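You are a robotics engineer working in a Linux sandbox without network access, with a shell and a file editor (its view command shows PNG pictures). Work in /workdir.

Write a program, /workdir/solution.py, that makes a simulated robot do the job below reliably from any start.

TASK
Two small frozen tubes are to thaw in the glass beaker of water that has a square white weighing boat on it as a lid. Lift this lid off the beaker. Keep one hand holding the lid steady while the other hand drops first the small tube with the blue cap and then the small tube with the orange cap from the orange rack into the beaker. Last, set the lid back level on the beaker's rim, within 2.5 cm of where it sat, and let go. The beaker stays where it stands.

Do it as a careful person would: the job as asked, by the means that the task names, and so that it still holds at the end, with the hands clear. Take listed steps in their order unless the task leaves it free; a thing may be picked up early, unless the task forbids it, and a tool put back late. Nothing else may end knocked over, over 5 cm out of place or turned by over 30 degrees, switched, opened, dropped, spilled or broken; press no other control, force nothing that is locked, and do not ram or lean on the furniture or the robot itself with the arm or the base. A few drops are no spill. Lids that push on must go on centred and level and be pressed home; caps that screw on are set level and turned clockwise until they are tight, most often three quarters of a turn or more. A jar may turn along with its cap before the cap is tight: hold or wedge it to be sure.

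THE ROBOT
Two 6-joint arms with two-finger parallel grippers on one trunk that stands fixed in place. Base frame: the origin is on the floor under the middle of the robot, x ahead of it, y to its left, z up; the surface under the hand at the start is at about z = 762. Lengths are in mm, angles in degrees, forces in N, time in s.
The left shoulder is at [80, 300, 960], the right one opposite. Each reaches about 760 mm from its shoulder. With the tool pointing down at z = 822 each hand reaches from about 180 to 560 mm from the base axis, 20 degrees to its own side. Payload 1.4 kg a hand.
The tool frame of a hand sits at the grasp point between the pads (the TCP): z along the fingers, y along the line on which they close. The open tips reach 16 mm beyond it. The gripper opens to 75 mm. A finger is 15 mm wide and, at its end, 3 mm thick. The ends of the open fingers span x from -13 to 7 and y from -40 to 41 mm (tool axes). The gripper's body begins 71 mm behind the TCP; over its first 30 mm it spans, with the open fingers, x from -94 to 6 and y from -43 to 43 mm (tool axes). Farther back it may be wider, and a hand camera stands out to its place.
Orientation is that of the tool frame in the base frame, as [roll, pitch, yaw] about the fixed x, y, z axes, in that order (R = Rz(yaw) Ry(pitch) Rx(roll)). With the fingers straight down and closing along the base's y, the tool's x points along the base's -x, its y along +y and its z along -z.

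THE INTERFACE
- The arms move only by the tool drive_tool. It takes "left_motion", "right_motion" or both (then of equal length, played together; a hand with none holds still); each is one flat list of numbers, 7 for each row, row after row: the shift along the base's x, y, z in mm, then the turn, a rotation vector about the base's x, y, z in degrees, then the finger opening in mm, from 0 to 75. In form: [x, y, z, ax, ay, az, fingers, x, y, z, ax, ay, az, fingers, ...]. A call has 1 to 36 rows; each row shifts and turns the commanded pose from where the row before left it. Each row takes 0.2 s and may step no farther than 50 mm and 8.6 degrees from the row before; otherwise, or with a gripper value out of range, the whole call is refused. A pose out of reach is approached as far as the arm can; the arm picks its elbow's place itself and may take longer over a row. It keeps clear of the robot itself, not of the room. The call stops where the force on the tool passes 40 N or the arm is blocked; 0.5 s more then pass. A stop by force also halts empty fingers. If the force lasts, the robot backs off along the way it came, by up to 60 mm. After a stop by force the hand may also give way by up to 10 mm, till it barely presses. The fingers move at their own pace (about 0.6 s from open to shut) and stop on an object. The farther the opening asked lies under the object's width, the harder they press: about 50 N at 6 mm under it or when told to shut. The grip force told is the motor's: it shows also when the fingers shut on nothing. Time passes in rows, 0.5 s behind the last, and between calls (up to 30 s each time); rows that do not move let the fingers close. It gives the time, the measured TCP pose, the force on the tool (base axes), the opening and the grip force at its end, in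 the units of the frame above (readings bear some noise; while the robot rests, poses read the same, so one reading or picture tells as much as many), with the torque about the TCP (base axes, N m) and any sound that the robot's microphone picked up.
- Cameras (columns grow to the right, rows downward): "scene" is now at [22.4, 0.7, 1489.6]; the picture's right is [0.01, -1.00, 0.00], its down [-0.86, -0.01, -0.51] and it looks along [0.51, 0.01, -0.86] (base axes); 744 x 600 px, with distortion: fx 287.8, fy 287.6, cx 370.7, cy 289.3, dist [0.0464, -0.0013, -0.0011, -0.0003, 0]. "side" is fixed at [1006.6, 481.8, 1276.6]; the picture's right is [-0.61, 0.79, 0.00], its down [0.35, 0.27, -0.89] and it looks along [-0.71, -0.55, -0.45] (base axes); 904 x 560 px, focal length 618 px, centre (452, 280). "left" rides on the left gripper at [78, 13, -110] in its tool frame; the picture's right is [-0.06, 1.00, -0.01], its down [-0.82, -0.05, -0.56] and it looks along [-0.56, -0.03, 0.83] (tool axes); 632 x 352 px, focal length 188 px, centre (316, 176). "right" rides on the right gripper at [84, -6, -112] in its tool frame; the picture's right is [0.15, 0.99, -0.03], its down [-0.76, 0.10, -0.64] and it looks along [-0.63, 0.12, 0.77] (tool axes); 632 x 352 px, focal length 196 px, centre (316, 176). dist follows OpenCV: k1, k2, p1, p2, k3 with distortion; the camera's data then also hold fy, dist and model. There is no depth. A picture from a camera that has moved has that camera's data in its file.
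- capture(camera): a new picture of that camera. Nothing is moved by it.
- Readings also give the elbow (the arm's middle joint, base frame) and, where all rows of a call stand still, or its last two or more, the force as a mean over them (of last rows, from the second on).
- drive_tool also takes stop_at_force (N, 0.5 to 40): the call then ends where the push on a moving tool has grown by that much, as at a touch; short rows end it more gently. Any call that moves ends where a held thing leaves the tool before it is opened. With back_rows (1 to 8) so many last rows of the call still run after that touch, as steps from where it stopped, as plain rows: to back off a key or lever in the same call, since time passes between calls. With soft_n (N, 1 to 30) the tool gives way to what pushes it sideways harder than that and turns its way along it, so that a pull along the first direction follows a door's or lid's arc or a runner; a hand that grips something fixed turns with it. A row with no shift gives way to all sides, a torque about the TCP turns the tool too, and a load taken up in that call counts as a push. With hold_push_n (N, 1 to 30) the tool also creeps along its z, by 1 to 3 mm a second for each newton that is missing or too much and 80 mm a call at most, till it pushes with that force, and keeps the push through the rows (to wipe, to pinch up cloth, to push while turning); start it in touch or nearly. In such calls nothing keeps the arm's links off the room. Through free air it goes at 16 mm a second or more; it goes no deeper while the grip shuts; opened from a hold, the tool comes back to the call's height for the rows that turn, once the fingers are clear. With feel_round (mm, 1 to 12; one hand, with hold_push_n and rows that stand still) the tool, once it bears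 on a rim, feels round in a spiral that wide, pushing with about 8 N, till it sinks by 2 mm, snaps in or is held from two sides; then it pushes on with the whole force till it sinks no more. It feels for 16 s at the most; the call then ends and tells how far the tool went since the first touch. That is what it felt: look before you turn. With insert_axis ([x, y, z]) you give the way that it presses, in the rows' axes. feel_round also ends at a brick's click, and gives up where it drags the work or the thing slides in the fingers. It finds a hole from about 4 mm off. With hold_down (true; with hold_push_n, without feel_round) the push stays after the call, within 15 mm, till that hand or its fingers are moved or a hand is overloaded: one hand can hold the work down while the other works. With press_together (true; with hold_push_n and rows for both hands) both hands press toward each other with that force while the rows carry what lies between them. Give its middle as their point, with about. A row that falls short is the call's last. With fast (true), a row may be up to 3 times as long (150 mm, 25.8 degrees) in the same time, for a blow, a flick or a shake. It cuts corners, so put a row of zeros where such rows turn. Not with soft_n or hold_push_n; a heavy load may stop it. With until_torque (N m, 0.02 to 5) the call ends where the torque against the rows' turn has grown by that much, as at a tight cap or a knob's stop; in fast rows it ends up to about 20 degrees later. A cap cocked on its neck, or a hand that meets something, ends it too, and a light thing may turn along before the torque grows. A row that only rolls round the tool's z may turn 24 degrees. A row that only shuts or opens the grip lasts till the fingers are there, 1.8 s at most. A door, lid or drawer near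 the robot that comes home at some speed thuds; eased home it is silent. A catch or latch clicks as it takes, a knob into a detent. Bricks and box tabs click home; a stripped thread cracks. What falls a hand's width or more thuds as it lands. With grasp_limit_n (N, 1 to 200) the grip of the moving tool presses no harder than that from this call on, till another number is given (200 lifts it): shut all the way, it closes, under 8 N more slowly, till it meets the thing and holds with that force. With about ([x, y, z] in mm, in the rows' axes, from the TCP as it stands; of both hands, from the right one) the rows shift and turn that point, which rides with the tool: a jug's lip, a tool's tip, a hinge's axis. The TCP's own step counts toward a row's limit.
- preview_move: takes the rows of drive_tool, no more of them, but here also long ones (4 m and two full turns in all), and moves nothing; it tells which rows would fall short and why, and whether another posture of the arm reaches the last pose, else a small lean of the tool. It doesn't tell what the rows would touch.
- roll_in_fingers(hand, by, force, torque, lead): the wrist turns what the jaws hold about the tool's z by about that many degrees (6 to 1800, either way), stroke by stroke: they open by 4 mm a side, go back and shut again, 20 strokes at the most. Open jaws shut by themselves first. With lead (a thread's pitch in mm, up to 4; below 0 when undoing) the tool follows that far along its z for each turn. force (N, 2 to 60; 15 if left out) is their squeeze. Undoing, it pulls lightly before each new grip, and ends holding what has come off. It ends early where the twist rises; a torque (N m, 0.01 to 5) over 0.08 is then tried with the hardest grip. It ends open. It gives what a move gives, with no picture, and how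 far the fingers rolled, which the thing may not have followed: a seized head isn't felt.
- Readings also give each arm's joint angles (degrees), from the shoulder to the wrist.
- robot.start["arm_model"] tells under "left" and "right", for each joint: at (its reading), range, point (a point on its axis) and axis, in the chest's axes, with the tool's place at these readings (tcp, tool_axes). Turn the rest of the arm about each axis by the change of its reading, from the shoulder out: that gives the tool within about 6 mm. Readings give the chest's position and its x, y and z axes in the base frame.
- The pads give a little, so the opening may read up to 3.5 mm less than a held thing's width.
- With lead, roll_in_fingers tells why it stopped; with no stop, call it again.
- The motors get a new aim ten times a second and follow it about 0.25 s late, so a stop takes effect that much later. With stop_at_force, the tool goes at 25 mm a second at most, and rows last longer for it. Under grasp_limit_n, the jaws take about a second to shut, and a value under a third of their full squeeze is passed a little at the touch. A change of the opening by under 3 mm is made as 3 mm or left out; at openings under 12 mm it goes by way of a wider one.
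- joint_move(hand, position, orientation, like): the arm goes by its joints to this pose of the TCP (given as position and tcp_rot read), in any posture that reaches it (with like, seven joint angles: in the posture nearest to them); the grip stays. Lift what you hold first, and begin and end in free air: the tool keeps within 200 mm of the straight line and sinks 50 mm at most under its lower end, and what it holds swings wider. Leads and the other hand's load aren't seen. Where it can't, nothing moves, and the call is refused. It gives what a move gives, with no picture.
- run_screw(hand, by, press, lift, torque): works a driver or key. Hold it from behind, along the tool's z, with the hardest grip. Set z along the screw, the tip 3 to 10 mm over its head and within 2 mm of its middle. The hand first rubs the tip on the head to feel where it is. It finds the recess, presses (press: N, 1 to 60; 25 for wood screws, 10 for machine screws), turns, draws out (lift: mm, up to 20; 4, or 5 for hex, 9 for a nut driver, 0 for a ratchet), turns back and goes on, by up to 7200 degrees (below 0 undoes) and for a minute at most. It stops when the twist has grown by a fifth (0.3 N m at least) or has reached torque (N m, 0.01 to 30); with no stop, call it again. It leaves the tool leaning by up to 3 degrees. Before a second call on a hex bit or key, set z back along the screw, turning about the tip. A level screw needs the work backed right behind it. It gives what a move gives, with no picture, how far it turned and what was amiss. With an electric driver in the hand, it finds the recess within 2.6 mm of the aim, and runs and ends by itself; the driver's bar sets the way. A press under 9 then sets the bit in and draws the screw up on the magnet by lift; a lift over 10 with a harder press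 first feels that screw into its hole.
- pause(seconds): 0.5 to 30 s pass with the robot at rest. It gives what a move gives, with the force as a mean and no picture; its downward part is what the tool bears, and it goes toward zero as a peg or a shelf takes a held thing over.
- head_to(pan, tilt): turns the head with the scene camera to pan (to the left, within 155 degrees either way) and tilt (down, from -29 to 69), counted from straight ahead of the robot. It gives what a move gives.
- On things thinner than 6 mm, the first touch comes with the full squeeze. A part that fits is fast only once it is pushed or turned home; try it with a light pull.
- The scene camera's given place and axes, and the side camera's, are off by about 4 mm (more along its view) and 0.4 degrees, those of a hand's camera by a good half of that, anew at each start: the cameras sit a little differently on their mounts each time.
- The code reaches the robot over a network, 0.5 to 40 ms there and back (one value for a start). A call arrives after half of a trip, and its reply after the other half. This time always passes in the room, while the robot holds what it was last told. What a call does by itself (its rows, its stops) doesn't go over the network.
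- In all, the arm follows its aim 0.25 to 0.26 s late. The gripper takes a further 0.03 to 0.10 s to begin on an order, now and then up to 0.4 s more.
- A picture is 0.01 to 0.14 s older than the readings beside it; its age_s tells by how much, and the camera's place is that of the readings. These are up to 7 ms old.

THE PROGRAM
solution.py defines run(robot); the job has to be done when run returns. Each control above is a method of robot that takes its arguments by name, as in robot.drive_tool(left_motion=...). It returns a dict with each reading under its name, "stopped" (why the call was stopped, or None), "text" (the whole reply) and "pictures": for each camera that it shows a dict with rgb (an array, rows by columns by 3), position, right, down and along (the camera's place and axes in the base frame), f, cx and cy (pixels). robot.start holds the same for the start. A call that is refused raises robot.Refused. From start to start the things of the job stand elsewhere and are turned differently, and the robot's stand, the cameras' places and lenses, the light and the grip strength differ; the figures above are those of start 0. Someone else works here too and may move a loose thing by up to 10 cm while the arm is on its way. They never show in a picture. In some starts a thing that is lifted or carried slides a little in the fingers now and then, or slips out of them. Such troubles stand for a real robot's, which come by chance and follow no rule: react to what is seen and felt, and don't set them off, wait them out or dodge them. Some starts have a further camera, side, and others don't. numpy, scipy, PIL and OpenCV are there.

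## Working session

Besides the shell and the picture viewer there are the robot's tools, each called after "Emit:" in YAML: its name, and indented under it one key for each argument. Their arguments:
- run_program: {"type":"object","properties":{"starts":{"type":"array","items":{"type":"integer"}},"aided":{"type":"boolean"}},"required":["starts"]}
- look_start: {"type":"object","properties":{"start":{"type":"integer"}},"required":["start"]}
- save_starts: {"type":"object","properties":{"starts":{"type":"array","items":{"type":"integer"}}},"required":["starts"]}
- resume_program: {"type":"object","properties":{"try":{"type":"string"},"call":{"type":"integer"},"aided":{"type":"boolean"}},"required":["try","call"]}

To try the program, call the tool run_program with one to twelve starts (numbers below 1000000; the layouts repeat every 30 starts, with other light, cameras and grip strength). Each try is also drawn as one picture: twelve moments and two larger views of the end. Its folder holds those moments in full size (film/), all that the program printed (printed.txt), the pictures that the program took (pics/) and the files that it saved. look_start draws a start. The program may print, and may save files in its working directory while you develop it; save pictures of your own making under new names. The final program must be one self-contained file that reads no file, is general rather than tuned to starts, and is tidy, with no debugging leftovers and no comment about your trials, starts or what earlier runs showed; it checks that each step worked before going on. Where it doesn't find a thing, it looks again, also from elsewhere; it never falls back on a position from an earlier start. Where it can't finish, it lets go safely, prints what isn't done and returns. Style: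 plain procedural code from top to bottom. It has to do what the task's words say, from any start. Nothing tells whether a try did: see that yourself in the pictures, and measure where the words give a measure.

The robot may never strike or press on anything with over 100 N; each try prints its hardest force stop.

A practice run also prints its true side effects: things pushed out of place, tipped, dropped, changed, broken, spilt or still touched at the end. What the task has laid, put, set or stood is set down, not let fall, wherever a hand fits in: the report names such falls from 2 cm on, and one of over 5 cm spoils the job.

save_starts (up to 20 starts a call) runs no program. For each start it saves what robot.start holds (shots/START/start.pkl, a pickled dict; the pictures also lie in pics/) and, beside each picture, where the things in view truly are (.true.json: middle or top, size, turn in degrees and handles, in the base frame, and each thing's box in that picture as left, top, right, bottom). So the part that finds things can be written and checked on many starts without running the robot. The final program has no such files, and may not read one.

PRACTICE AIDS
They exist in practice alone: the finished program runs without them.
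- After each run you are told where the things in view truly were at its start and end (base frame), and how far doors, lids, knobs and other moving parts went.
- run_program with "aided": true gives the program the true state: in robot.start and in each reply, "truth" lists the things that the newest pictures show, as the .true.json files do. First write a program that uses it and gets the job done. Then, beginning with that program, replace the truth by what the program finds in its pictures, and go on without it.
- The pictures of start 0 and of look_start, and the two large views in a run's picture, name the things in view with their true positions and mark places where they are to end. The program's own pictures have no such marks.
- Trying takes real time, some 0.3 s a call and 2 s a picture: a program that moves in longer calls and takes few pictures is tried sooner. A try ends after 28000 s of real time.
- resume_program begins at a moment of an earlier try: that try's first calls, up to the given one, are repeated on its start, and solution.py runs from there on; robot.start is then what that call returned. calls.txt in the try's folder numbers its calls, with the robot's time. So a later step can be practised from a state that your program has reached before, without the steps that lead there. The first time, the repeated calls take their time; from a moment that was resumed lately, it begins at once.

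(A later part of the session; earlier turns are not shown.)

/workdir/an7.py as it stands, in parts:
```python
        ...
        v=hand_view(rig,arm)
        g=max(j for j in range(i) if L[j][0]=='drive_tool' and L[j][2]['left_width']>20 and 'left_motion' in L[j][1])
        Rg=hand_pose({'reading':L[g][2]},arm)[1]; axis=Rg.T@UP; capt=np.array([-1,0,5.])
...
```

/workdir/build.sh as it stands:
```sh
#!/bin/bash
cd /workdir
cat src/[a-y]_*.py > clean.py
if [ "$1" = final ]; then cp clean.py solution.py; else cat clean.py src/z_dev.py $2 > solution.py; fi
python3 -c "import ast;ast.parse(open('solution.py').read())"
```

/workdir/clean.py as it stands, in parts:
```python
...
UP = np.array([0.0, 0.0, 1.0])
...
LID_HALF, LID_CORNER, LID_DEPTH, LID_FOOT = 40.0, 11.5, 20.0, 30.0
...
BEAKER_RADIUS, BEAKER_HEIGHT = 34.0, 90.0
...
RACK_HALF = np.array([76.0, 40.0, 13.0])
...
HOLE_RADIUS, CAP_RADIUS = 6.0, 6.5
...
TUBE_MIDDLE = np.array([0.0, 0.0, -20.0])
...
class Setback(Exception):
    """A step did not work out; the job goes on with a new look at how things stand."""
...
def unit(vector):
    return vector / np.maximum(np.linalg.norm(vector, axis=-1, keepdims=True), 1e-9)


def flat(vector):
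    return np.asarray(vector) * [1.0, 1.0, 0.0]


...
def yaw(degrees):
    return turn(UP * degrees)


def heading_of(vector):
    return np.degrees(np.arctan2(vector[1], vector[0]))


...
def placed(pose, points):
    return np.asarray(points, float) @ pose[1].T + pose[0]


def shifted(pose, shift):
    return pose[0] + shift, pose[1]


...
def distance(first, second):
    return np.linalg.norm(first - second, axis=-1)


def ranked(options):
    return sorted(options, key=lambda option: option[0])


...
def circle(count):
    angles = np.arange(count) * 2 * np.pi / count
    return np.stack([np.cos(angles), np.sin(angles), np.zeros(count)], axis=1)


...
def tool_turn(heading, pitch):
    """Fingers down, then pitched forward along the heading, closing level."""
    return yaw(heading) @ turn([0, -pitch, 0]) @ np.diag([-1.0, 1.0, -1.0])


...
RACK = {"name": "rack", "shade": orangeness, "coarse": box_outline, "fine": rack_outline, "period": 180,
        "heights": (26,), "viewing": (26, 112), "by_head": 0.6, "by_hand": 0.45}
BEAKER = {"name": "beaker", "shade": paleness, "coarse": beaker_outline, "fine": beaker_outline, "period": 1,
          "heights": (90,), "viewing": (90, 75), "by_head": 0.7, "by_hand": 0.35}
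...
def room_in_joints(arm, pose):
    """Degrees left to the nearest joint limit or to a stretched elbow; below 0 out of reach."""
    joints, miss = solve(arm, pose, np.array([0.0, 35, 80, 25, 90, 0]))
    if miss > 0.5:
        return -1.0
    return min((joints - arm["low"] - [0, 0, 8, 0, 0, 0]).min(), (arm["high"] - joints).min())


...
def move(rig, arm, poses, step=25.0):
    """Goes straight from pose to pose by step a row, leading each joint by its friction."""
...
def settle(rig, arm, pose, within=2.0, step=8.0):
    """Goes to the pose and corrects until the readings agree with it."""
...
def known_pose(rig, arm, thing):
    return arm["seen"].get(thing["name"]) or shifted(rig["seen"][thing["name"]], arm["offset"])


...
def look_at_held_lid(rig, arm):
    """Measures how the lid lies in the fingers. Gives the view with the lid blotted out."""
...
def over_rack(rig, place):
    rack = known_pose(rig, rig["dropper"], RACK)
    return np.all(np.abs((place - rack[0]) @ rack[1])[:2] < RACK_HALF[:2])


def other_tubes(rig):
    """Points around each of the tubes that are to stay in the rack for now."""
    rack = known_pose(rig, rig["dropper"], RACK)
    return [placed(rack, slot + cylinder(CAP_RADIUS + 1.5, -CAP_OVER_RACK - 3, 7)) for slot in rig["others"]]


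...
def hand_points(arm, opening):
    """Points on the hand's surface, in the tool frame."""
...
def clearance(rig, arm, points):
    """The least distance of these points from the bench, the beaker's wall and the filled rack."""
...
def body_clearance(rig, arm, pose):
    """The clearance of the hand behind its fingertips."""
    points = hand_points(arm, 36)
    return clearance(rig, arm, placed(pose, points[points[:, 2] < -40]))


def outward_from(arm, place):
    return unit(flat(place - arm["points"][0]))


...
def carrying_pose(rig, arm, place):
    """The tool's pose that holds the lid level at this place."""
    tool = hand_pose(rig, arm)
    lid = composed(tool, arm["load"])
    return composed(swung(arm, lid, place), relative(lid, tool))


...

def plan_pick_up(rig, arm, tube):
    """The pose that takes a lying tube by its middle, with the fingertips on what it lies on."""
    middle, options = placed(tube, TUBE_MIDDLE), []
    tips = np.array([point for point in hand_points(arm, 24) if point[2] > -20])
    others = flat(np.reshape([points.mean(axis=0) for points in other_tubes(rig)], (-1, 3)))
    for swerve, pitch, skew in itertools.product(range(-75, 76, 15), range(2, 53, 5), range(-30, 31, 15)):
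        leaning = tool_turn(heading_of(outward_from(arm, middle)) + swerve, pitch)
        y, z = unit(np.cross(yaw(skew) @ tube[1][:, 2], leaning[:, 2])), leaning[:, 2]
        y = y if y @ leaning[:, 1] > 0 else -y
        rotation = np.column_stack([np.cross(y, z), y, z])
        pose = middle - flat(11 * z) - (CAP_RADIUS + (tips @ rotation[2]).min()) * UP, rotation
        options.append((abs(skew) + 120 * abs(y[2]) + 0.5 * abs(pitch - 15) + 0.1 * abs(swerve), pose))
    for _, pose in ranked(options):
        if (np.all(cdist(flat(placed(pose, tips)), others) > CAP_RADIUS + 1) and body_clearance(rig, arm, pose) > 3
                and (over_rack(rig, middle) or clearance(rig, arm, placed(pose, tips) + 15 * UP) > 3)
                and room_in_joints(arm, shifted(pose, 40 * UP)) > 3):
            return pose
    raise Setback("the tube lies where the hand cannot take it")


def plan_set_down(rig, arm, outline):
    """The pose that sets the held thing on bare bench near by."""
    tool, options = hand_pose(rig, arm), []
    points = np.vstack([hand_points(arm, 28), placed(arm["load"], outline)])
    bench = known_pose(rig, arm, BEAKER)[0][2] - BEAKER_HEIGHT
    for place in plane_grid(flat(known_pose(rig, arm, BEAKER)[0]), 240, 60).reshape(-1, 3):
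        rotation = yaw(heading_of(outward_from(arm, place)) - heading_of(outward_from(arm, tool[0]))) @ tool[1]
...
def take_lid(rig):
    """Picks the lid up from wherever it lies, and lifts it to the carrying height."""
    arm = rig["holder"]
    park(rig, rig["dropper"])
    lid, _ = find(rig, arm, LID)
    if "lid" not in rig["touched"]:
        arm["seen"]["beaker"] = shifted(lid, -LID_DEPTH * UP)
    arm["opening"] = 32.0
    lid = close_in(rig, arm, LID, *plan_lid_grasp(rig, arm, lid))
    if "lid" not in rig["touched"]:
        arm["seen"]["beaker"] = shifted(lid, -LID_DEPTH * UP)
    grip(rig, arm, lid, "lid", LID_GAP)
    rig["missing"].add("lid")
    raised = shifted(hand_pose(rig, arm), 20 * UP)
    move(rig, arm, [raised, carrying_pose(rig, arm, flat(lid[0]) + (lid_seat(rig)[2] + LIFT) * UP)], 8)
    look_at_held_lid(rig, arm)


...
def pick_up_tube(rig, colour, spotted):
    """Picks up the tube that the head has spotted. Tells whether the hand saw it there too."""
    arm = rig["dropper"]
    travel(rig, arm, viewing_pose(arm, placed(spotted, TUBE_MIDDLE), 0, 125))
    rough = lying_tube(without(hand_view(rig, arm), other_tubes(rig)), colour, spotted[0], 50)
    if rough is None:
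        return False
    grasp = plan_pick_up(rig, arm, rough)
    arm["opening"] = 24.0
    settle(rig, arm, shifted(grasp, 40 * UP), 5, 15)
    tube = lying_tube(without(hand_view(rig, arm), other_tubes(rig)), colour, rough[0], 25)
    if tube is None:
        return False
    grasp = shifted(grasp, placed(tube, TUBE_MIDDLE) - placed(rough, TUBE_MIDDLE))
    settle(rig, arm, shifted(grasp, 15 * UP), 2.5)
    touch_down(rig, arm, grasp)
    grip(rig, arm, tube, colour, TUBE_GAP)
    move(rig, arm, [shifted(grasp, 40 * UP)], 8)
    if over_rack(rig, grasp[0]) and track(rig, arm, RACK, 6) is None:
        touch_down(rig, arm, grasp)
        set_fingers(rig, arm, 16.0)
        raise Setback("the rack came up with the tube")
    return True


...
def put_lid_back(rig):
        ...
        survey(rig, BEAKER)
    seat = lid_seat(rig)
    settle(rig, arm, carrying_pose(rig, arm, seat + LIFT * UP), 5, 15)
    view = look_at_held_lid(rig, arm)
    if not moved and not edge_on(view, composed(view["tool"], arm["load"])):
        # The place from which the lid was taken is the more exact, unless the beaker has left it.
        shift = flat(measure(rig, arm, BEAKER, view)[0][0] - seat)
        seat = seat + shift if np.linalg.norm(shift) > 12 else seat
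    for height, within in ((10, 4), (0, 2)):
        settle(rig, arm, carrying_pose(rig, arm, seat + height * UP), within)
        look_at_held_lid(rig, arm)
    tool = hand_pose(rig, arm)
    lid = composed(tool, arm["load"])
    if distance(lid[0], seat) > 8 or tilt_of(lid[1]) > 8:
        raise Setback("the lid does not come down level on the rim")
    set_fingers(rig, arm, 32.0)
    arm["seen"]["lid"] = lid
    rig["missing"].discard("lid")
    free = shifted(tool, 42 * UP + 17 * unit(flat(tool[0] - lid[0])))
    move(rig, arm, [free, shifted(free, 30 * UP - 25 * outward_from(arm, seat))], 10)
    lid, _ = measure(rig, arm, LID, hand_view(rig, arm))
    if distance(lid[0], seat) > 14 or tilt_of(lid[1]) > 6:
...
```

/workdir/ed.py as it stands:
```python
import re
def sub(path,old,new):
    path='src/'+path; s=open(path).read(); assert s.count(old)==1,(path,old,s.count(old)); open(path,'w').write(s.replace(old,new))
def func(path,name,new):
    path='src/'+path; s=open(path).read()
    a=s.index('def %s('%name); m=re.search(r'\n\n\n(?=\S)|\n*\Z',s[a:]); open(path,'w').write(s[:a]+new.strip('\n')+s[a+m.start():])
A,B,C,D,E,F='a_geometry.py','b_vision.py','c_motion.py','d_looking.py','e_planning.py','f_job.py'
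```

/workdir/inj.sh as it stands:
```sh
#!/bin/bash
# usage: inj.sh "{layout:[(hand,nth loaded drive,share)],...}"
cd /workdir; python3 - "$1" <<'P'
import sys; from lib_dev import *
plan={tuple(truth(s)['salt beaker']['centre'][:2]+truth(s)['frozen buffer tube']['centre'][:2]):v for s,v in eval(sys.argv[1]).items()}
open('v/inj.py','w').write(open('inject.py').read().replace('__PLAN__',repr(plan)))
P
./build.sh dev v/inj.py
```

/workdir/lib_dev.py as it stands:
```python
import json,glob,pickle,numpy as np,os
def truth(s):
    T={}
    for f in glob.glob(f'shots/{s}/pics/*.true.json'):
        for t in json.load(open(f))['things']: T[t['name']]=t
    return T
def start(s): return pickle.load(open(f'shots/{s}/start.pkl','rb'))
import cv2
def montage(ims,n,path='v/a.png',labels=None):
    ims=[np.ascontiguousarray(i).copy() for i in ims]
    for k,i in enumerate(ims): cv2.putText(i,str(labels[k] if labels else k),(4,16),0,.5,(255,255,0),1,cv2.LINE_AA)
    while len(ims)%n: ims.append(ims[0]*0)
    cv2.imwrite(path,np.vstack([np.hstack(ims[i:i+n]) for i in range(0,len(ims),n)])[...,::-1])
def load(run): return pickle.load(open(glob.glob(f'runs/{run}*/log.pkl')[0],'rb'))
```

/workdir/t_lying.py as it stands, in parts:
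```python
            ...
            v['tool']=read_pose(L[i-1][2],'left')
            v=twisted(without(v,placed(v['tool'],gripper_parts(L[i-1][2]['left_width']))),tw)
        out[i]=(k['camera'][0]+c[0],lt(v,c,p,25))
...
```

```bash
cd /workdir && rm -rf src_v3 && cp -r src src_v3 && python3 - <<'E'
from ed import *
func(E,'plan_pick_up','''
def plan_pick_up(rig, arm, tube):
    """The pose that takes a lying tube by its middle, and the side from which the hand comes to it.

    Where the tube lies close to the rack, a finger that comes from the side eases the rack away from it.
    """
    middle, rack, options = placed(tube, TUBE_MIDDLE), known_pose(rig, arm, RACK), []
    away = unit(flat(middle - placed(rack, np.clip((middle - rack[0]) @ rack[1], -RACK_HALF, RACK_HALF))))
    tips = np.array([point for point in hand_points(arm, 24) if point[2] > -20])
    others = flat(np.reshape([points.mean(axis=0) for points in other_tubes(rig)], (-1, 3)))
    for swerve, pitch, skew in itertools.product(range(-75, 76, 15), range(2, 53, 5), range(-30, 31, 15)):
        leaning = tool_turn(heading_of(outward_from(arm, middle)) + swerve, pitch)
        y, z = unit(np.cross(yaw(skew) @ tube[1][:, 2], leaning[:, 2])), leaning[:, 2]
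        y = y if y @ leaning[:, 1] > 0 else -y
        rotation = np.column_stack([np.cross(y, z), y, z])
        pose = middle - flat(11 * z) - (CAP_RADIUS + (tips @ rotation[2]).min()) * UP, rotation
        cost = abs(skew) + 200 * abs(y[2]) + 0.5 * abs(pitch - 15) + 0.1 * abs(swerve)
        options += [(cost + out, (pose, out * away)) for out in ((0,) if over_rack(rig, middle) else (0, 8, 16, 24))]
    for _, (pose, side) in ranked(options):
        start = shifted(pose, side)
        if (np.all(cdist(flat(placed(start, tips)), others) > CAP_RADIUS + 1) and body_clearance(rig, arm, start) > 3
                and (over_rack(rig, middle) or clearance(rig, arm, placed(start, tips) + 15 * UP) > 5)
                and room_in_joints(arm, shifted(start, 40 * UP)) > 3):
            return pose, side
    raise Setback("the tube lies where the hand cannot take it")
''')
sub(F,'''    grasp = plan_pick_up(rig, arm, rough)
    arm["opening"] = 24.0
    settle(rig, arm, shifted(grasp, 40 * UP), 5, 15)''','''    grasp, side = plan_pick_up(rig, arm, rough)
    arm["opening"] = 24.0
    settle(rig, arm, shifted(grasp, side + 40 * UP), 4, 15)''')
sub(F,'''    settle(rig, arm, shifted(grasp, 15 * UP), 2.5)
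''','''    move(rig, arm, [shifted(grasp, side + 17 * UP)], 8)
    settle(rig, arm, shifted(grasp, 16 * UP), 2.5)
''')
sub(F,'''        arm["seen"]["beaker"] = shifted(lid, -LID_DEPTH * UP)
    arm["opening"] = 32.0''','''        arm["seen"]["beaker"] = shifted(lid, -LID_DEPTH * UP)
    elif lid[0][2] < known_pose(rig, arm, BEAKER)[0][2] - BEAKER_HEIGHT + 5:
        raise Setback("the lid lies upside down")
    arm["opening"] = 32.0''')
sub(F,'''    for height, within in ((10, 4), (0, 2)):
        settle(rig, arm, carrying_pose(rig, arm, seat + height * UP), within)
        look_at_held_lid(rig, arm)
''','''    settle(rig, arm, carrying_pose(rig, arm, seat + 10 * UP), 3)
    look_at_held_lid(rig, arm)
    move(rig, arm, [carrying_pose(rig, arm, seat - UP)], 5)
    look_at_held_lid(rig, arm)
''')
sub(F,'distance(lid[0], seat) > 8 or','distance(lid[0], seat) > 11 or')
E
./inj.sh "{19:[('blue',2,.45)],4:[('blue',2,.35)],10:[('orange',2,.3)],12:[('blue',2,.4)],15:[('lid',2,.4)],2:[('orange',2,.3)]}" && echo ok
```

```text
ok
```

Emit:
run_program:
  starts: [79,154,160,162,165,152]
  aided: true

```text
start 79: the program ran to its end; ended at 164 s after 85 calls; force stops 0; side effects: none; picture: runs/017_start79/film.png
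truly, at the start (base frame, mm): weighing boat middle [634.0, -141.0, 850.0], turned -101.0 degrees; frozen buffer tube middle [537.0, 183.0, 774.0], turned 142.0 degrees; salt beaker middle [634.0, -141.0, 795.0], turned -101.0 degrees; master mix tube middle [567.0, 146.0, 774.0], turned -21.0 degrees; cell suspension tube cap middle [422.0, 306.0, 798.0], turned -34.0 degrees; library tube cap middle [389.0, 341.0, 798.0], turned -28.0 degrees; water blank tube cap middle [507.0, 221.0, 798.0], turned -76.0 degrees; dna tube cap middle [356.0, 375.0, 798.0], turned -72.0 degrees; cell suspension tube middle [422.0, 306.0, 774.0], turned -34.0 degrees; library tube middle [389.0, 341.0, 774.0], turned -28.0 degrees; frozen buffer tube cap middle [537.0, 183.0, 798.0], turned 142.0 degrees; water blank tube middle [507.0, 221.0, 774.0], turned -76.0 degrees; dna tube middle [356.0, 375.0, 774.0], turned -72.0 degrees; digest tube cap middle [457.0, 338.0, 798.0], turned -70.0 degrees; fresh tube cap middle [424.0, 373.0, 798.0], turned -64.0 degrees; sample rack middle [415.0, 348.0, 763.0], turned -47.0 degrees
truly, at the end (base frame, mm): weighing boat middle [635.0, -140.0, 850.0], turned -101.0 degrees; frozen buffer tube middle [635.0, -130.0, 760.0], turned -134.0 degrees; salt beaker middle [634.0, -141.0, 795.0], turned -101.0 degrees; master mix tube middle [624.0, -151.0, 760.0], turned -156.0 degrees; dna tube cap middle [356.0, 375.0, 798.0], turned -72.0 degrees; library tube cap middle [389.0, 341.0, 798.0], turned -28.0 degrees; bead tube cap middle [391.0, 408.0, 798.0], turned -58.0 degrees; dna tube middle [356.0, 375.0, 774.0], turned -72.0 degrees; fresh tube cap middle [424.0, 373.0, 798.0], turned -64.0 degrees; cell suspension tube cap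 middle [422.0, 306.0, 798.0], turned -34.0 degrees; library tube middle [389.0, 341.0, 774.0], turned -28.0 degrees; bead tube middle [391.0, 408.0, 774.0], turned -58.0 degrees; digest tube cap middle [457.0, 338.0, 798.0], turned -70.0 degrees; fresh tube middle [424.0, 373.0, 774.0], turned -64.0 degrees; cell suspension tube middle [422.0, 306.0, 774.0], turned -34.0 degrees; sample rack middle [415.0, 348.0, 763.0], turned -47.0 degrees
truly, parts that move: small tip box lid turns from 0 (shut) to 115 (open) degrees: -0 at the start, -0 to -0 on the way, -0 at the end
Setback: injected drop
Done: both tubes are in the beaker, and the lid is back on it.

start 154: the program ran to its end; ended at 159 s after 84 calls; force stops 0; side effects: none; picture: runs/017_start154/film.png
truly, at the start (base frame, mm): weighing boat middle [522.0, -160.0, 864.0], turned -145.0 degrees; frozen buffer tube middle [547.0, 92.0, 788.0], turned -68.0 degrees; salt beaker middle [522.0, -160.0, 809.0], turned -145.0 degrees; master mix tube middle [532.0, 46.0, 788.0], turned -28.0 degrees; library tube cap middle [568.0, 311.0, 812.0], turned -73.0 degrees; cell suspension tube cap middle [567.0, 263.0, 812.0], turned -79.0 degrees; dna tube cap middle [570.0, 359.0, 812.0], turned -117.0 degrees; library tube middle [568.0, 311.0, 788.0], turned -73.0 degrees; cell suspension tube middle [567.0, 263.0, 788.0], turned -79.0 degrees; dna tube middle [570.0, 359.0, 788.0], turned -117.0 degrees; sample rack middle [592.0, 298.0, 777.0], turned -92.0 degrees; fresh tube cap middle [616.0, 310.0, 812.0], turned -109.0 degrees; small tip box lid middle [626.0, -308.0, 823.0], turned to -0.0 degrees (shut 0.0, open 115.0); digest tube cap middle [614.0, 262.0, 812.0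], turned -115.0 degrees; bead tube cap middle [618.0, 357.0, 812.0], turned -103.0 degrees; fresh tube middle [616.0, 310.0, 788.0], turned -109.0 degrees
truly, at the end (base frame, mm): weighing boat middle [524.0, -160.0, 864.0], turned -146.0 degrees; frozen buffer tube middle [525.0, -159.0, 774.0], turned -128.0 degrees; salt beaker middle [522.0, -160.0, 809.0], turned -145.0 degrees; master mix tube middle [524.0, -172.0, 781.0], turned 46.0 degrees; dna tube cap middle [570.0, 359.0, 812.0], turned -117.0 degrees; library tube cap middle [568.0, 311.0, 812.0], turned -73.0 degrees; cell suspension tube cap middle [567.0, 263.0, 812.0], turned -79.0 degrees; dna tube middle [570.0, 359.0, 788.0], turned -117.0 degrees; library tube middle [568.0, 311.0, 788.0], turned -73.0 degrees; cell suspension tube middle [567.0, 263.0, 788.0], turned -79.0 degrees; frozen buffer tube cap middle [507.0, -143.0, 774.0], turned -128.0 degrees; master mix tube cap middle [539.0, -155.0, 790.0], turned 46.0 degrees; bead tube cap middle [618.0, 357.0, 812.0], turned -103.0 degrees; small tip box lid middle [626.0, -308.0, 823.0], turned to -0.0 degrees (shut 0.0, open 115.0); fresh tube cap middle [616.0, 310.0, 812.0], turned -109.0 degrees; sample rack middle [592.0, 298.0, 777.0], turned -92.0 degrees
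truly, parts that move: small tip box lid turns from 0 (shut) to 115 (open) degrees: -0 at the start, -0 to -0 on the way, -0 at the end; top tube drawer slides from 0 (shut) to 440 (open) mm: 0 at the start, 0 to 0 on the way, 0 at the end; medium tip box lid turns from 0 (shut) to 115 (open) degrees: 105.1 at the start, 105.1 to 105.1 on the way, 105.1 at the end
Setback: injected drop
Done: both tubes are in the beaker, and the lid is back on it.

start 160: the program ran to its end; ended at 162 s after 87 calls; force stops 0; side effects: none; picture: runs/017_start160/film.png
truly, at the start (base frame, mm): weighing boat middle [484.0, -199.0, 867.0], turned -73.0 degrees; frozen buffer tube middle [536.0, 205.0, 790.0], turned -16.0 degrees; salt beaker middle [484.0, -199.0, 812.0], turned -73.0 degrees; master mix tube middle [544.0, 157.0, 790.0], turned -132.0 degrees; water blank tube cap middle [528.0, 252.0, 815.0], turned -105.0 degrees; cell suspension tube cap middle [524.0, 384.0, 815.0], turned -70.0 degrees; water blank tube middle [528.0, 252.0, 790.0], turned -105.0 degrees; cell suspension tube middle [524.0, 384.0, 790.0], turned -70.0 degrees; frozen buffer tube cap middle [536.0, 205.0, 815.0], turned -16.0 degrees; library tube cap middle [518.0, 431.0, 815.0], turned -64.0 degrees; primer tube cap middle [575.0, 260.0, 815.0], turned -91.0 degrees; library tube middle [518.0, 431.0, 790.0], turned -64.0 degrees; primer tube middle [575.0, 260.0, 790.0], turned -91.0 degrees; digest tube cap middle [572.0, 390.0, 815.0], turned -106.0 degrees; master mix tube cap middle [544.0, 157.0, 815.0], turned -132.0 degrees; light balance tube cap middle [584.0, 213.0, 815.0], turned -97.0 degrees
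truly, at the end (base frame, mm): weighing boat middle [488.0, -195.0, 867.0], turned -73.0 degrees; frozen buffer tube middle [496.0, -207.0, 776.0], turned 16.0 degrees; salt beaker middle [483.0, -205.0, 812.0], turned -76.0 degrees; master mix tube middle [480.0, -211.0, 781.0], turned -97.0 degrees; cell suspension tube cap middle [524.0, 384.0, 815.0], turned -70.0 degrees; library tube cap middle [518.0, 431.0, 815.0], turned -64.0 degrees; water blank tube cap middle [526.0, 252.0, 815.0], turned -105.0 degrees; dna tube cap middle [511.0, 479.0, 815.0], turned -108.0 degrees; cell suspension tube middle [524.0, 384.0, 790.0], turned -70.0 degrees; library tube middle [518.0, 431.0, 790.0], turned -64.0 degrees; master mix tube cap middle [503.0, -215.0, 788.0], turned -97.0 degrees; water blank tube middle [526.0, 252.0, 790.0], turned -105.0 degrees; dna tube middle [511.0, 479.0, 790.0], turned -108.0 degrees; frozen buffer tube cap middle [489.0, -183.0, 777.0], turned 16.0 degrees; digest tube cap middle [572.0, 390.0, 815.0], turned -106.0 degrees; fresh tube cap middle [565.0, 437.0, 815.0], turned -100.0 degrees
truly, parts that move: small tip box lid turns from 0 (shut) to 115 (open) degrees: -0 at the start, -0 to -0 on the way, -0 at the end
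Setback: injected drop
Done: both tubes are in the beaker, and the lid is back on it.

start 162: the program ran to its end; ended at 156 s after 86 calls; force stops 0; side effects: none; picture: runs/017_start162/film.png
truly, at the start (base frame, mm): weighing boat middle [525.0, -90.0, 857.0], turned -172.0 degrees; frozen buffer tube middle [531.0, 106.0, 781.0], turned 31.0 degrees; salt beaker middle [525.0, -90.0, 802.0], turned -172.0 degrees; master mix tube middle [563.0, 70.0, 781.0], turned 141.0 degrees; library tube cap middle [395.0, 271.0, 805.0], turned -27.0 degrees; dna tube cap middle [362.0, 306.0, 805.0], turned -71.0 degrees; fresh tube cap middle [430.0, 304.0, 805.0], turned -63.0 degrees; bead tube cap middle [397.0, 339.0, 805.0], turned -57.0 degrees; cell suspension tube cap middle [428.0, 236.0, 805.0], turned -33.0 degrees; digest tube cap middle [463.0, 269.0, 805.0], turned -69.0 degrees; library tube middle [395.0, 271.0, 781.0], turned -27.0 degrees; dna tube middle [362.0, 306.0, 781.0], turned -71.0 degrees; fresh tube middle [430.0, 304.0, 781.0], turned -63.0 degrees; bead tube middle [397.0, 339.0, 781.0], turned -57.0 degrees; sample rack middle [421.0, 279.0, 770.0], turned -46.0 degrees; cell suspension tube middle [428.0, 236.0, 781.0], turned -33.0 degrees
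truly, at the end (base frame, mm): weighing boat middle [526.0, -91.0, 857.0], turned -171.0 degrees; frozen buffer tube middle [521.0, -91.0, 767.0], turned 54.0 degrees; salt beaker middle [525.0, -90.0, 802.0], turned -172.0 degrees; master mix tube middle [523.0, -100.0, 775.0], turned 133.0 degrees; dna tube cap middle [362.0, 306.0, 805.0], turned -71.0 degrees; bead tube cap middle [397.0, 339.0, 805.0], turned -57.0 degrees; library tube cap middle [395.0, 271.0, 805.0], turned -27.0 degrees; dna tube middle [362.0, 306.0, 781.0], turned -71.0 degrees; fresh tube cap middle [430.0, 304.0, 805.0], turned -63.0 degrees; bead tube middle [397.0, 339.0, 781.0], turned -57.0 degrees; library tube middle [395.0, 271.0, 781.0], turned -27.0 degrees; cell suspension tube cap middle [428.0, 236.0, 805.0], turned -33.0 degrees; fresh tube middle [430.0, 304.0, 781.0], turned -63.0 degrees; digest tube cap middle [463.0, 269.0, 805.0], turned -69.0 degrees; sample rack middle [421.0, 279.0, 770.0], turned -46.0 degrees; used tip pot middle [405.0, 514.0, 807.0], turned -52.0 degrees
Setback: injected drop
Done: both tubes are in the beaker, and the lid is back on it.

start 165: the program ran to its end; ended at 304 s after 184 calls; force stops 0; side effects: boat s1 was dropped, not set down; picture: runs/017_start165/film.png
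truly, at the start (base frame, mm): weighing boat middle [514.0, -49.0, 852.0], turned -138.0 degrees; frozen buffer tube middle [433.0, 267.0, 776.0], turned 115.0 degrees; salt beaker middle [514.0, -49.0, 797.0], turned -138.0 degrees; master mix tube middle [476.0, 245.0, 776.0], turned 8.0 degrees; water blank tube cap middle [390.0, 288.0, 800.0], turned -51.0 degrees; frozen buffer tube cap middle [433.0, 267.0, 800.0], turned 115.0 degrees; cell suspension tube cap middle [310.0, 372.0, 800.0], turned -22.0 degrees; water blank tube middle [390.0, 288.0, 776.0], turned -51.0 degrees; primer tube cap middle [411.0, 331.0, 800.0], turned -37.0 degrees; library tube cap middle [271.0, 400.0, 800.0], turned -16.0 degrees; master mix tube cap middle [476.0, 245.0, 800.0], turned 8.0 degrees; light balance tube cap middle [454.0, 310.0, 800.0], turned -43.0 degrees; cell suspension tube middle [310.0, 372.0, 776.0], turned -22.0 degrees; primer tube middle [411.0, 331.0, 776.0], turned -37.0 degrees; digest tube cap middle [338.0, 411.0, 800.0], turned -58.0 degrees; library tube middle [271.0, 400.0, 776.0], turned -16.0 degrees
truly, at the end (base frame, mm): weighing boat middle [593.0, -7.0, 762.0], turned -166.0 degrees; frozen buffer tube middle [433.0, 267.0, 776.0], turned 115.0 degrees; salt beaker middle [514.0, -49.0, 797.0], turned -138.0 degrees; master mix tube middle [476.0, 245.0, 776.0], turned 8.0 degrees; cell suspension tube cap middle [310.0, 372.0, 800.0], turned -22.0 degrees; library tube cap middle [271.0, 400.0, 800.0], turned -16.0 degrees; digest tube cap middle [338.0, 411.0, 800.0], turned -58.0 degrees; fresh tube cap middle [299.0, 439.0, 800.0], turned -52.0 degrees; dna tube cap middle [232.0, 427.0, 800.0], turned -60.0 degrees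; cell suspension tube middle [310.0, 372.0, 776.0], turned -22.0 degrees; water blank tube cap middle [390.0, 288.0, 800.0], turned -51.0 degrees; primer tube cap middle [411.0, 331.0, 800.0], turned -37.0 degrees; bead tube cap middle [259.0, 466.0, 800.0], turned -46.0 degrees; library tube middle [271.0, 400.0, 776.0], turned -16.0 degrees; digest tube middle [338.0, 411.0, 776.0], turned -58.0 degrees; sample rack middle [294.0, 412.0, 765.0], turned -35.0 degrees
truly, parts that move: small tip box lid turns from 0 (shut) to 115 (open) degrees: -0 at the start, -0 to -0 on the way, -0 at the end
Setback: injected drop
Setback: the lid is no longer where it was
Setback: the lid is no longer where it was
Setback: the lid is no longer where it was
Setback: the lid is no longer where it was
Setback: the lid is no longer where it was
Setback: the lid is no longer where it was
Setback: the lid is no longer where it was
Setback: the lid is no longer where it was
Setback: the lid is no longer where it was
Not done: the tube with the blue cap is not in the beaker; the tube with the orange cap is not in the beaker; the lid is not back on the beaker

start 152: the program ran to its end; ended at 161 s after 86 calls; force stops 0; side effects: none; picture: runs/017_start152/film.png
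truly, at the start (base frame, mm): weighing boat middle [488.0, -144.0, 860.0], turned -133.0 degrees; frozen buffer tube middle [612.0, 179.0, 784.0], turned 7.0 degrees; salt beaker middle [488.0, -144.0, 805.0], turned -133.0 degrees; master mix tube middle [601.0, 132.0, 784.0], turned 150.0 degrees; cell suspension tube cap middle [620.0, 351.0, 808.0], turned -78.0 degrees; cell suspension tube middle [620.0, 351.0, 784.0], turned -78.0 degrees; water blank tube cap middle [624.0, 225.0, 808.0], turned -129.0 degrees; library tube cap middle [621.0, 399.0, 808.0], turned -72.0 degrees; frozen buffer tube cap middle [612.0, 179.0, 808.0], turned 7.0 degrees; water blank tube middle [624.0, 225.0, 784.0], turned -129.0 degrees; library tube middle [621.0, 399.0, 784.0], turned -72.0 degrees; medium tip box middle [643.0, -361.0, 782.0], turned -97.0 degrees; small tip box lid middle [647.0, -207.0, 818.0], turned to -0.0 degrees (shut 0.0, open 115.0); master mix tube cap middle [601.0, 132.0, 808.0], turned 150.0 degrees; sample rack middle [644.0, 386.0, 773.0], turned -91.0 degrees; digest tube cap middle [668.0, 350.0, 808.0], turned -114.0 degrees
truly, at the end (base frame, mm): weighing boat middle [487.0, -144.0, 860.0], turned -133.0 degrees; frozen buffer tube middle [495.0, -137.0, 769.0], turned -106.0 degrees; salt beaker middle [488.0, -144.0, 805.0], turned -133.0 degrees; master mix tube middle [492.0, -147.0, 775.0], turned 34.0 degrees; master mix tube cap middle [477.0, -130.0, 782.0], turned 34.0 degrees; frozen buffer tube cap middle [471.0, -129.0, 770.0], turned -106.0 degrees; cell suspension tube cap middle [620.0, 351.0, 808.0], turned -78.0 degrees; library tube cap middle [621.0, 399.0, 808.0], turned -72.0 degrees; large pipette tip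 middle [611.0, -458.0, 798.0], turned -4.0 degrees; dna tube cap middle [622.0, 447.0, 808.0], turned -116.0 degrees; cell suspension tube middle [620.0, 351.0, 784.0], turned -78.0 degrees; library tube middle [621.0, 399.0, 784.0], turned -72.0 degrees; water blank tube cap middle [624.0, 225.0, 808.0], turned -129.0 degrees; dna tube middle [622.0, 447.0, 784.0], turned -116.0 degrees; medium tip box middle [643.0, -361.0, 782.0], turned -97.0 degrees; large pipette tip middle [634.0, -484.0, 798.0], turned -4.0 degrees
truly, parts that move: small tip box lid turns from 0 (shut) to 115 (open) degrees: -0 at the start, -0 to -0 on the way, -0 at the end; medium tip box lid turns from 0 (shut) to 115 (open) degrees: 105.1 at the start, 105.1 to 105.1 on the way, 105.1 at the end; top tube drawer slides from 0 (shut) to 440 (open) mm: 0 at the start, 0 to 0 on the way, 0 at the end; large tip box lid turns from 0 (shut) to 115 (open) degrees: 105.2 at the start, 105.2 to 105.2 on the way, 105.2 at the end
Setback: injected drop
Done: both tubes are in the beaker, and the lid is back on it.
```

```bash
cd /workdir && sed -n 17,44p runs/017_start165/dev.txt | cut -c1-150; cat tr2.py; python3 tr2.py 017_start160 "salt" "master mix tube" | cut -c1-900; grep -A24 INJECT runs/017_start160/dev.txt | cut -c1-120
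```

```text
[19] SETBACK injected drop []
[20] move right 39.7 to [294.5 -349.9 1012. ] p 15 err [-0.1 0.8 0.9] w 0.0
[21] survey lid [588.2 2.4 782. ] y14 t0 [51, 24, 26, 20, 51, 24, 14, 17, 84, 34, 28, 29, 94, 34, 38, 93]
[22] move right 45.7 to [546.1 -32.1 900.6] p 28 err [0.3 -0.8 2.7] w 0.0
[23] fingers right (75.0,) 75.1 0.0
[24] seen right lid [592.5 -7.4 770.6] y16 t2 100 tw [-0.7 0. 0.9] [100, 26, 43, 74]
[25] move right 51.0 to [605.4 -61.8 811.6] p 36 err [1.7 -0.3 3.7] w 33.5
[26] seen right lid [594. -8.5 769.8] y16 t0 86 tw [-0.6 0.2 0.8] [86, 86, 25, 36, 27]
[27] move right 53.4 to [604.3 -54.3 789.6] p 36 err [0.3 -0.2 0.2] w 33.5
[28] seen right lid [593.3 -6. 768.8] y16 t0 73 tw [-0.6 0.2 0.7] [73, 73, 50, 20, 50]
[29] move right 55.9 to [601.1 -43.6 768.3] p 36 err [2. -1.4 6. ] w 33.5
[30] move right 57.4 to [601.1 -43.6 768.3] p 36 err [2. -1.3 5.8] w 33.5
[31] move right 59.0 to [601.1 -43.6 768.3] p 36 err [2.1 -1.7 5.5] w 33.5
[32] move right 60.5 to [601.1 -43.6 768.3] p 36 err [2.1 -1.4 5.6] w 33.5
[33] move right 62.0 to [601.1 -43.6 768.3] p 36 err [2.2 -1.7 5.3] w 33.3
[34] move right 63.6 to [601.1 -43.6 768.3] p 36 err [2.1 -1.5 5.4] w 33.5
[35] move right 65.1 to [601.1 -43.6 768.3] p 36 err [1.9 -1.6 5.1] w 33.3
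[37] move right 67.6 to [606. -60.5 809.8] p 36 err [0.2 1.6 -5.4] w 33.5
[37] SETBACK the lid is no longer where it was []
[38] move right 70.9 to [545.2 -32.5 915.6] p 28 err [0.7 -0.7 -13.6] w 33.5
[39] fingers right (75.0,) 75.1 0.0
[40] seen right lid [592.5 -8.5 771.2] y16 t2 98 tw [-0.6 0.2 0.7] [98, 33, 45, 37]
[41] move right 76.0 to [605.3 -63. 812.1] p 36 err [-2.1 -0.8 -10.5] w 33.5
[42] move right 77.5 to [605.3 -63. 812.1] p 36 err [0.1 -0.9 -4.6] w 33.5
[43] seen right lid [593.2 -7.5 769. ] y16 t0 82 tw [-0.7 0.2 0.7] [82, 82, 26, 75, 24]
[44] move right 79.9 to [603.4 -53.4 788.8] p 36 err [-2.4 -1.2 -9.8] w 33.5
[45] move right 81.9 to [603.4 -53.4 788.8] p 36 err [0.1 -1.6 -3.1] w 33.5
[46] seen right lid [593.4 -6.7 768.8] y16 t0 66 tw [-0.7 0.2 0.7] [66, 68, 45, 35, 26]
from lib_dev import *
import sys
L=load(sys.argv[1]); last={}
for i,(n,k,o) in enumerate(L):
    for t in o.get('truth',[]):
        if any(t['name'].startswith(a) for a in sys.argv[2:]) and not t['name'].endswith('cap'):
            s=np.array(t['centre']+[t['tilt']/3])
            if t['name'] not in last or np.abs(last[t['name']]-s).max()>1.5:
                print(i,t['name'][:6],[int(c) for c in t['centre']],t['tilt'],end=' | '); last[t['name']]=s
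print()
0 salt b [484, -199, 812] 0 | 0 master [544, 157, 790] 0 | 50 master [541, 156, 828] 3 | 51 master [509, 148, 784] 48 | 66 master [510, 143, 784] 48 | 67 master [505, 145, 819] 49 | 68 master [413, -128, 939] 49 | 70 master [477, -216, 914] 27 | 71 master [477, -217, 867] 26 | 73 salt b [483, -205, 812] 0 | 73 master [480, -211, 781] 73 | 
[52] INJECT orange [492.2 83.4 934.4] 0.0
[52] SETBACK injected drop []
[53] move left 95.4 to [510.8 202.6 924.9] p 15 err [-2.2 -0.8 0.7] w 0.0
[54] fingers left (75.0,) 74.6 0.0
[55] seen left rack [560.4 190.6 795.1] y98 t0 85 tw [-1.1 2.8 -0.7] [85, 65, 32, 20, 84, 65, 29, 42, 84, 63, 56, 19]
[55] caps [(60, 24, 0, 0), (60, -24, 0, 0), (12, -24, 1, 0), (-36, -24, 0, 4)]
[56] move left 101.7 to [294.9 349.7 1012. ] p 15 err [0.3 0.8 2.3] w 74.6
[57] lying orange (array([527.8, 137.1, 801.6]), 0)
[57] lying orange (array([546.1, 143.3, 775.6]), 0)
[58] move left 108.4 to [488.1 156.1 900.6] p 15 err [0.3 0.5 -0.6] w 74.6
[59] lying orange (array([542.1, 132.8, 775.6]), -6)
[60] move left 111.3 to [509.3 134.2 825.8] p 27 err [1.6 -1.2 -0. ] w 37.7
[61] lying orange (array([526.5, 133.5, 775.6]), -24)
[62] move left 113.7 to [495.4 140.9 802.8] p 27 err [-1. 0.1 -0.9] w 23.7
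[63] move left 115.4 to [503.3 142. 801.8] p 27 err [2.2 -0.5 2.1] w 23.7
[64] move left 117.0 to [503.3 142. 801.8] p 27 err [-0.3 1.1 -0.1] w 23.7
[65] move left 119.1 to [503.3 142. 781.8] p 27 err [0.2 -0.4 6.3] w 23.7
[66] fingers left (0.0,) 10.4 18.8
[67] move left 123.5 to [503.3 142. 825.8] p 27 err [-1.2 -0.3 -1.5] w 10.4
[68] move left 129.8 to [405.9 -132.5 949.5] p 28 err [1.8 -0.4 0.6] w 10.4
[69] seen left beaker [479.6 -219.9 859.6] y1 t0 61 tw [-1.1 2.8 -0.7] [61, 25, 60]
[70] move left 132.7 to [470.1 -219.3 929.6] p 50 err [0.2 -0.5 -0.2] w 10.4
[71] move left 135.2 to [470.1 -219.3 882.8] p 50 err [-0.2 -2.4 -0.9] w 10.4
[73] fingers left (24.0,) 24.4 0.1
[74] move left 138.7 to [470.1 -219.3 929.6] p 50 err [0.2 0.5 0.1] w 24.4
```

```bash
cd /workdir && grep "left beaker" runs/017_start160/dev.txt runs/016_start160/dev.txt | cut -c1-130; python3 - <<'E'
from lib_dev import *
from clean import *
ims=[]
for run,calls in (('017_start165',(28,36)),('017_start160',(32,69,72,76))):
    L=load(run); F=pickle.load(open(f'runs/{run}/fits.pkl','rb'))
    for i in calls:
        while L[i][0]!='capture': i+=1
        n,k,o=L[i]; im=cv2.resize(o['pictures'][k['camera']]['rgb'],None,fx=2,fy=2,interpolation=cv2.INTER_CUBIC)
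        fs=[f for f in F if f[0]==i]
        if fs:
            f=max(fs,key=lambda f:f[2]); print(i,f[2],f[4][0])
            for u in f[3]*2+.5: cv2.circle(im,(int(u[0]*8),int(u[1]*8)),7,(0,255,0),-1,cv2.LINE_AA,3)
        ims.append(im[:420,320:940])
montage(ims,3)
E
```

```text
runs/017_start160/dev.txt:[33] seen left beaker [477.7 -222.3 859.5] y0 t0 74 tw [-1. 2.6 -0.4] [74]
runs/017_start160/dev.txt:[69] seen left beaker [479.6 -219.9 859.6] y1 t0 61 tw [-1.1 2.8 -0.7] [61, 25, 60]
runs/016_start160/dev.txt:[32] seen left beaker [477.9 -224.2 859.2] y3 t0 72 tw [-0.9 2.6 -0.3] [72]
runs/016_start160/dev.txt:[51] seen left beaker [480. -218.8 859.6] y13 t0 82 tw [-0.9 2.9 -0.6] [82, 56, 15]
28 0.7316740909823801 [593.68482179  -5.66370639 768.60592779]
36 0.5920397780365593 [592.63032933  -5.10916756 768.40777195]
33 0.7433451936680767 [ 477.71269738 -222.29241765  859.50046452]
69 0.6135409147394563 [ 479.59845367 -219.89448067  859.61345053]
```

View /workdir/v/a.png

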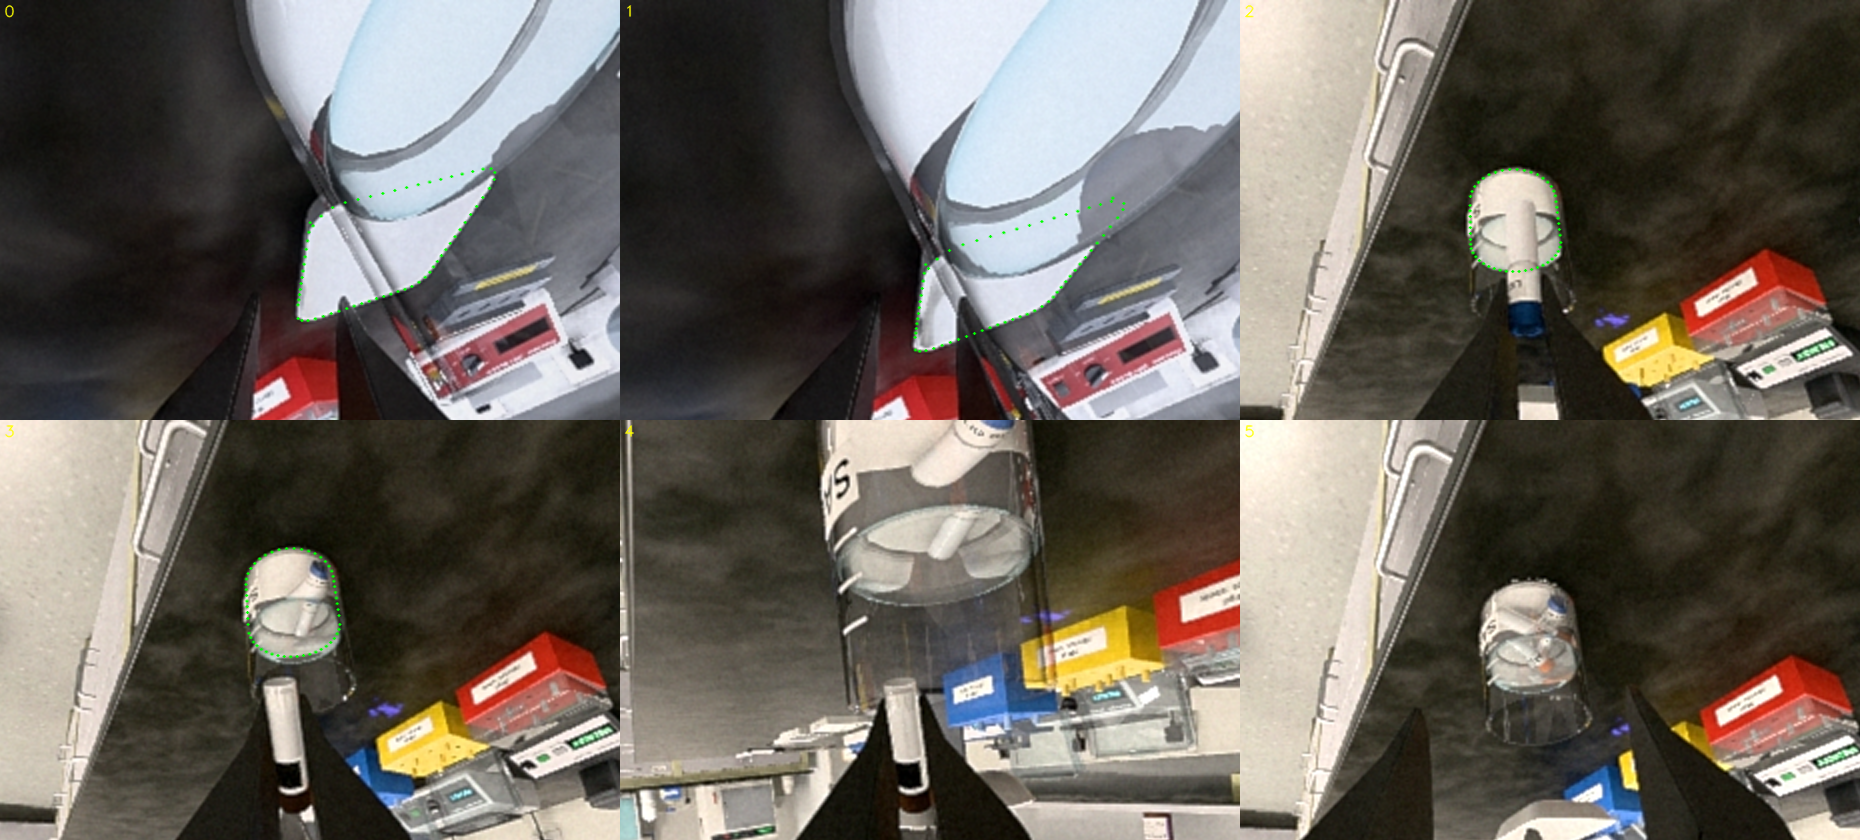

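```bash
cd /workdir && cat > t_drop.py <<'E'
from lib_dev import *
from clean import *
import sys
for d in sorted(glob.glob('runs/0*')):
    if d[5:8] not in sys.argv[1:] or not os.path.exists(d+'/log.pkl'): continue
    L=pickle.load(open(d+'/log.pkl','rb')); T={}; out=[]; k=0
    for i,(n,a,o) in enumerate(L):
        for t in o.get('truth',[]): T[t['name']]=np.array(t['centre'],float)
        if n=='capture' and a['camera']=='left' and i+1<len(L) and L[i+1][1].get('left_motion',[0]*7)[6]==24 and L[i-1][2].get('left_width',75)<15 and 'salt beaker' in T:
            b=T['salt beaker']; nm=max(('frozen buffer tube','master mix tube'),key=lambda n:T.get(n,np.zeros(3))[2]); e=T[nm]-b
            u=unit(flat(b-[60,300,0])); s=np.cross(UP,u)
            out.append(f"{nm[0]} r{e@u:.0f} l{e@s-(5 if nm[0]=='f' else -5):.0f} z{e[2]-45:.0f}")
    if out: print(d[5:].replace('start',''),*out,end=' | ')
E
python3 t_drop.py 005 006 009 011 012 013 016 017
```

```text
009_60 f r-4 l6 z7 m r6 l8 z-7 | 009_65 f r3 l1 z-6 m r4 l4 z-5 | 009_67 f r-0 l1 z8 m r2 l0 z-9 | 009_68 f r-5 l-5 z2 m r-7 l-1 z6 | 009_79 f r-12 l-4 z10 m r0 l-5 z-2 | 011_61 f r9 l-2 z-6 | 011_63 f r4 l6 z-8 m r7 l8 z18 | 011_67 f r12 l2 z7 m r2 l1 z-9 | 011_70 f r6 l-6 z-17 m r-8 l-1 z14 | 011_75 f r-2 l-5 z16 m r-4 l-2 z22 | 011_79 f r-19 l-8 z16 m r-1 l-7 z-1 | 012_61 f r12 l-1 z7 m r10 l-2 z12 | 012_64 f r-6 l-5 z5 m r11 l0 z32 | 012_79 f r-1 l-8 z13 m r0 l-2 z0 | 013_101 f r4 l-2 z-3 m r2 l-0 z-5 | 013_104 f r4 l-7 z-3 m r3 l-3 z0 | 013_92 f r-4 l1 z1 m r-3 l1 z0 | 013_98 f r-4 l-9 z1 m r-5 l-11 z3 | 016_152 f r1 l-4 z-7 m r1 l-4 z-5 | 016_154 f r-4 l-9 z8 m r-6 l-6 z4 | 016_160 f r11 l-12 z-14 m r7 l-8 z-17 | 016_162 f r-0 l-1 z2 m r-2 l1 z1 | 017_152 f r0 l-5 z-7 m r-1 l-6 z13 | 017_154 f r-1 l-6 z25 m r-4 l-6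 z3 | 017_160 f r9 l-11 z-19 m r8 l-11 z10 | 017_162 f r-9 l-2 z11 m r-4 l-1 z-3 | 017_79 f r-3 l-5 z8 m r-1 l-6 z-2 | 
```

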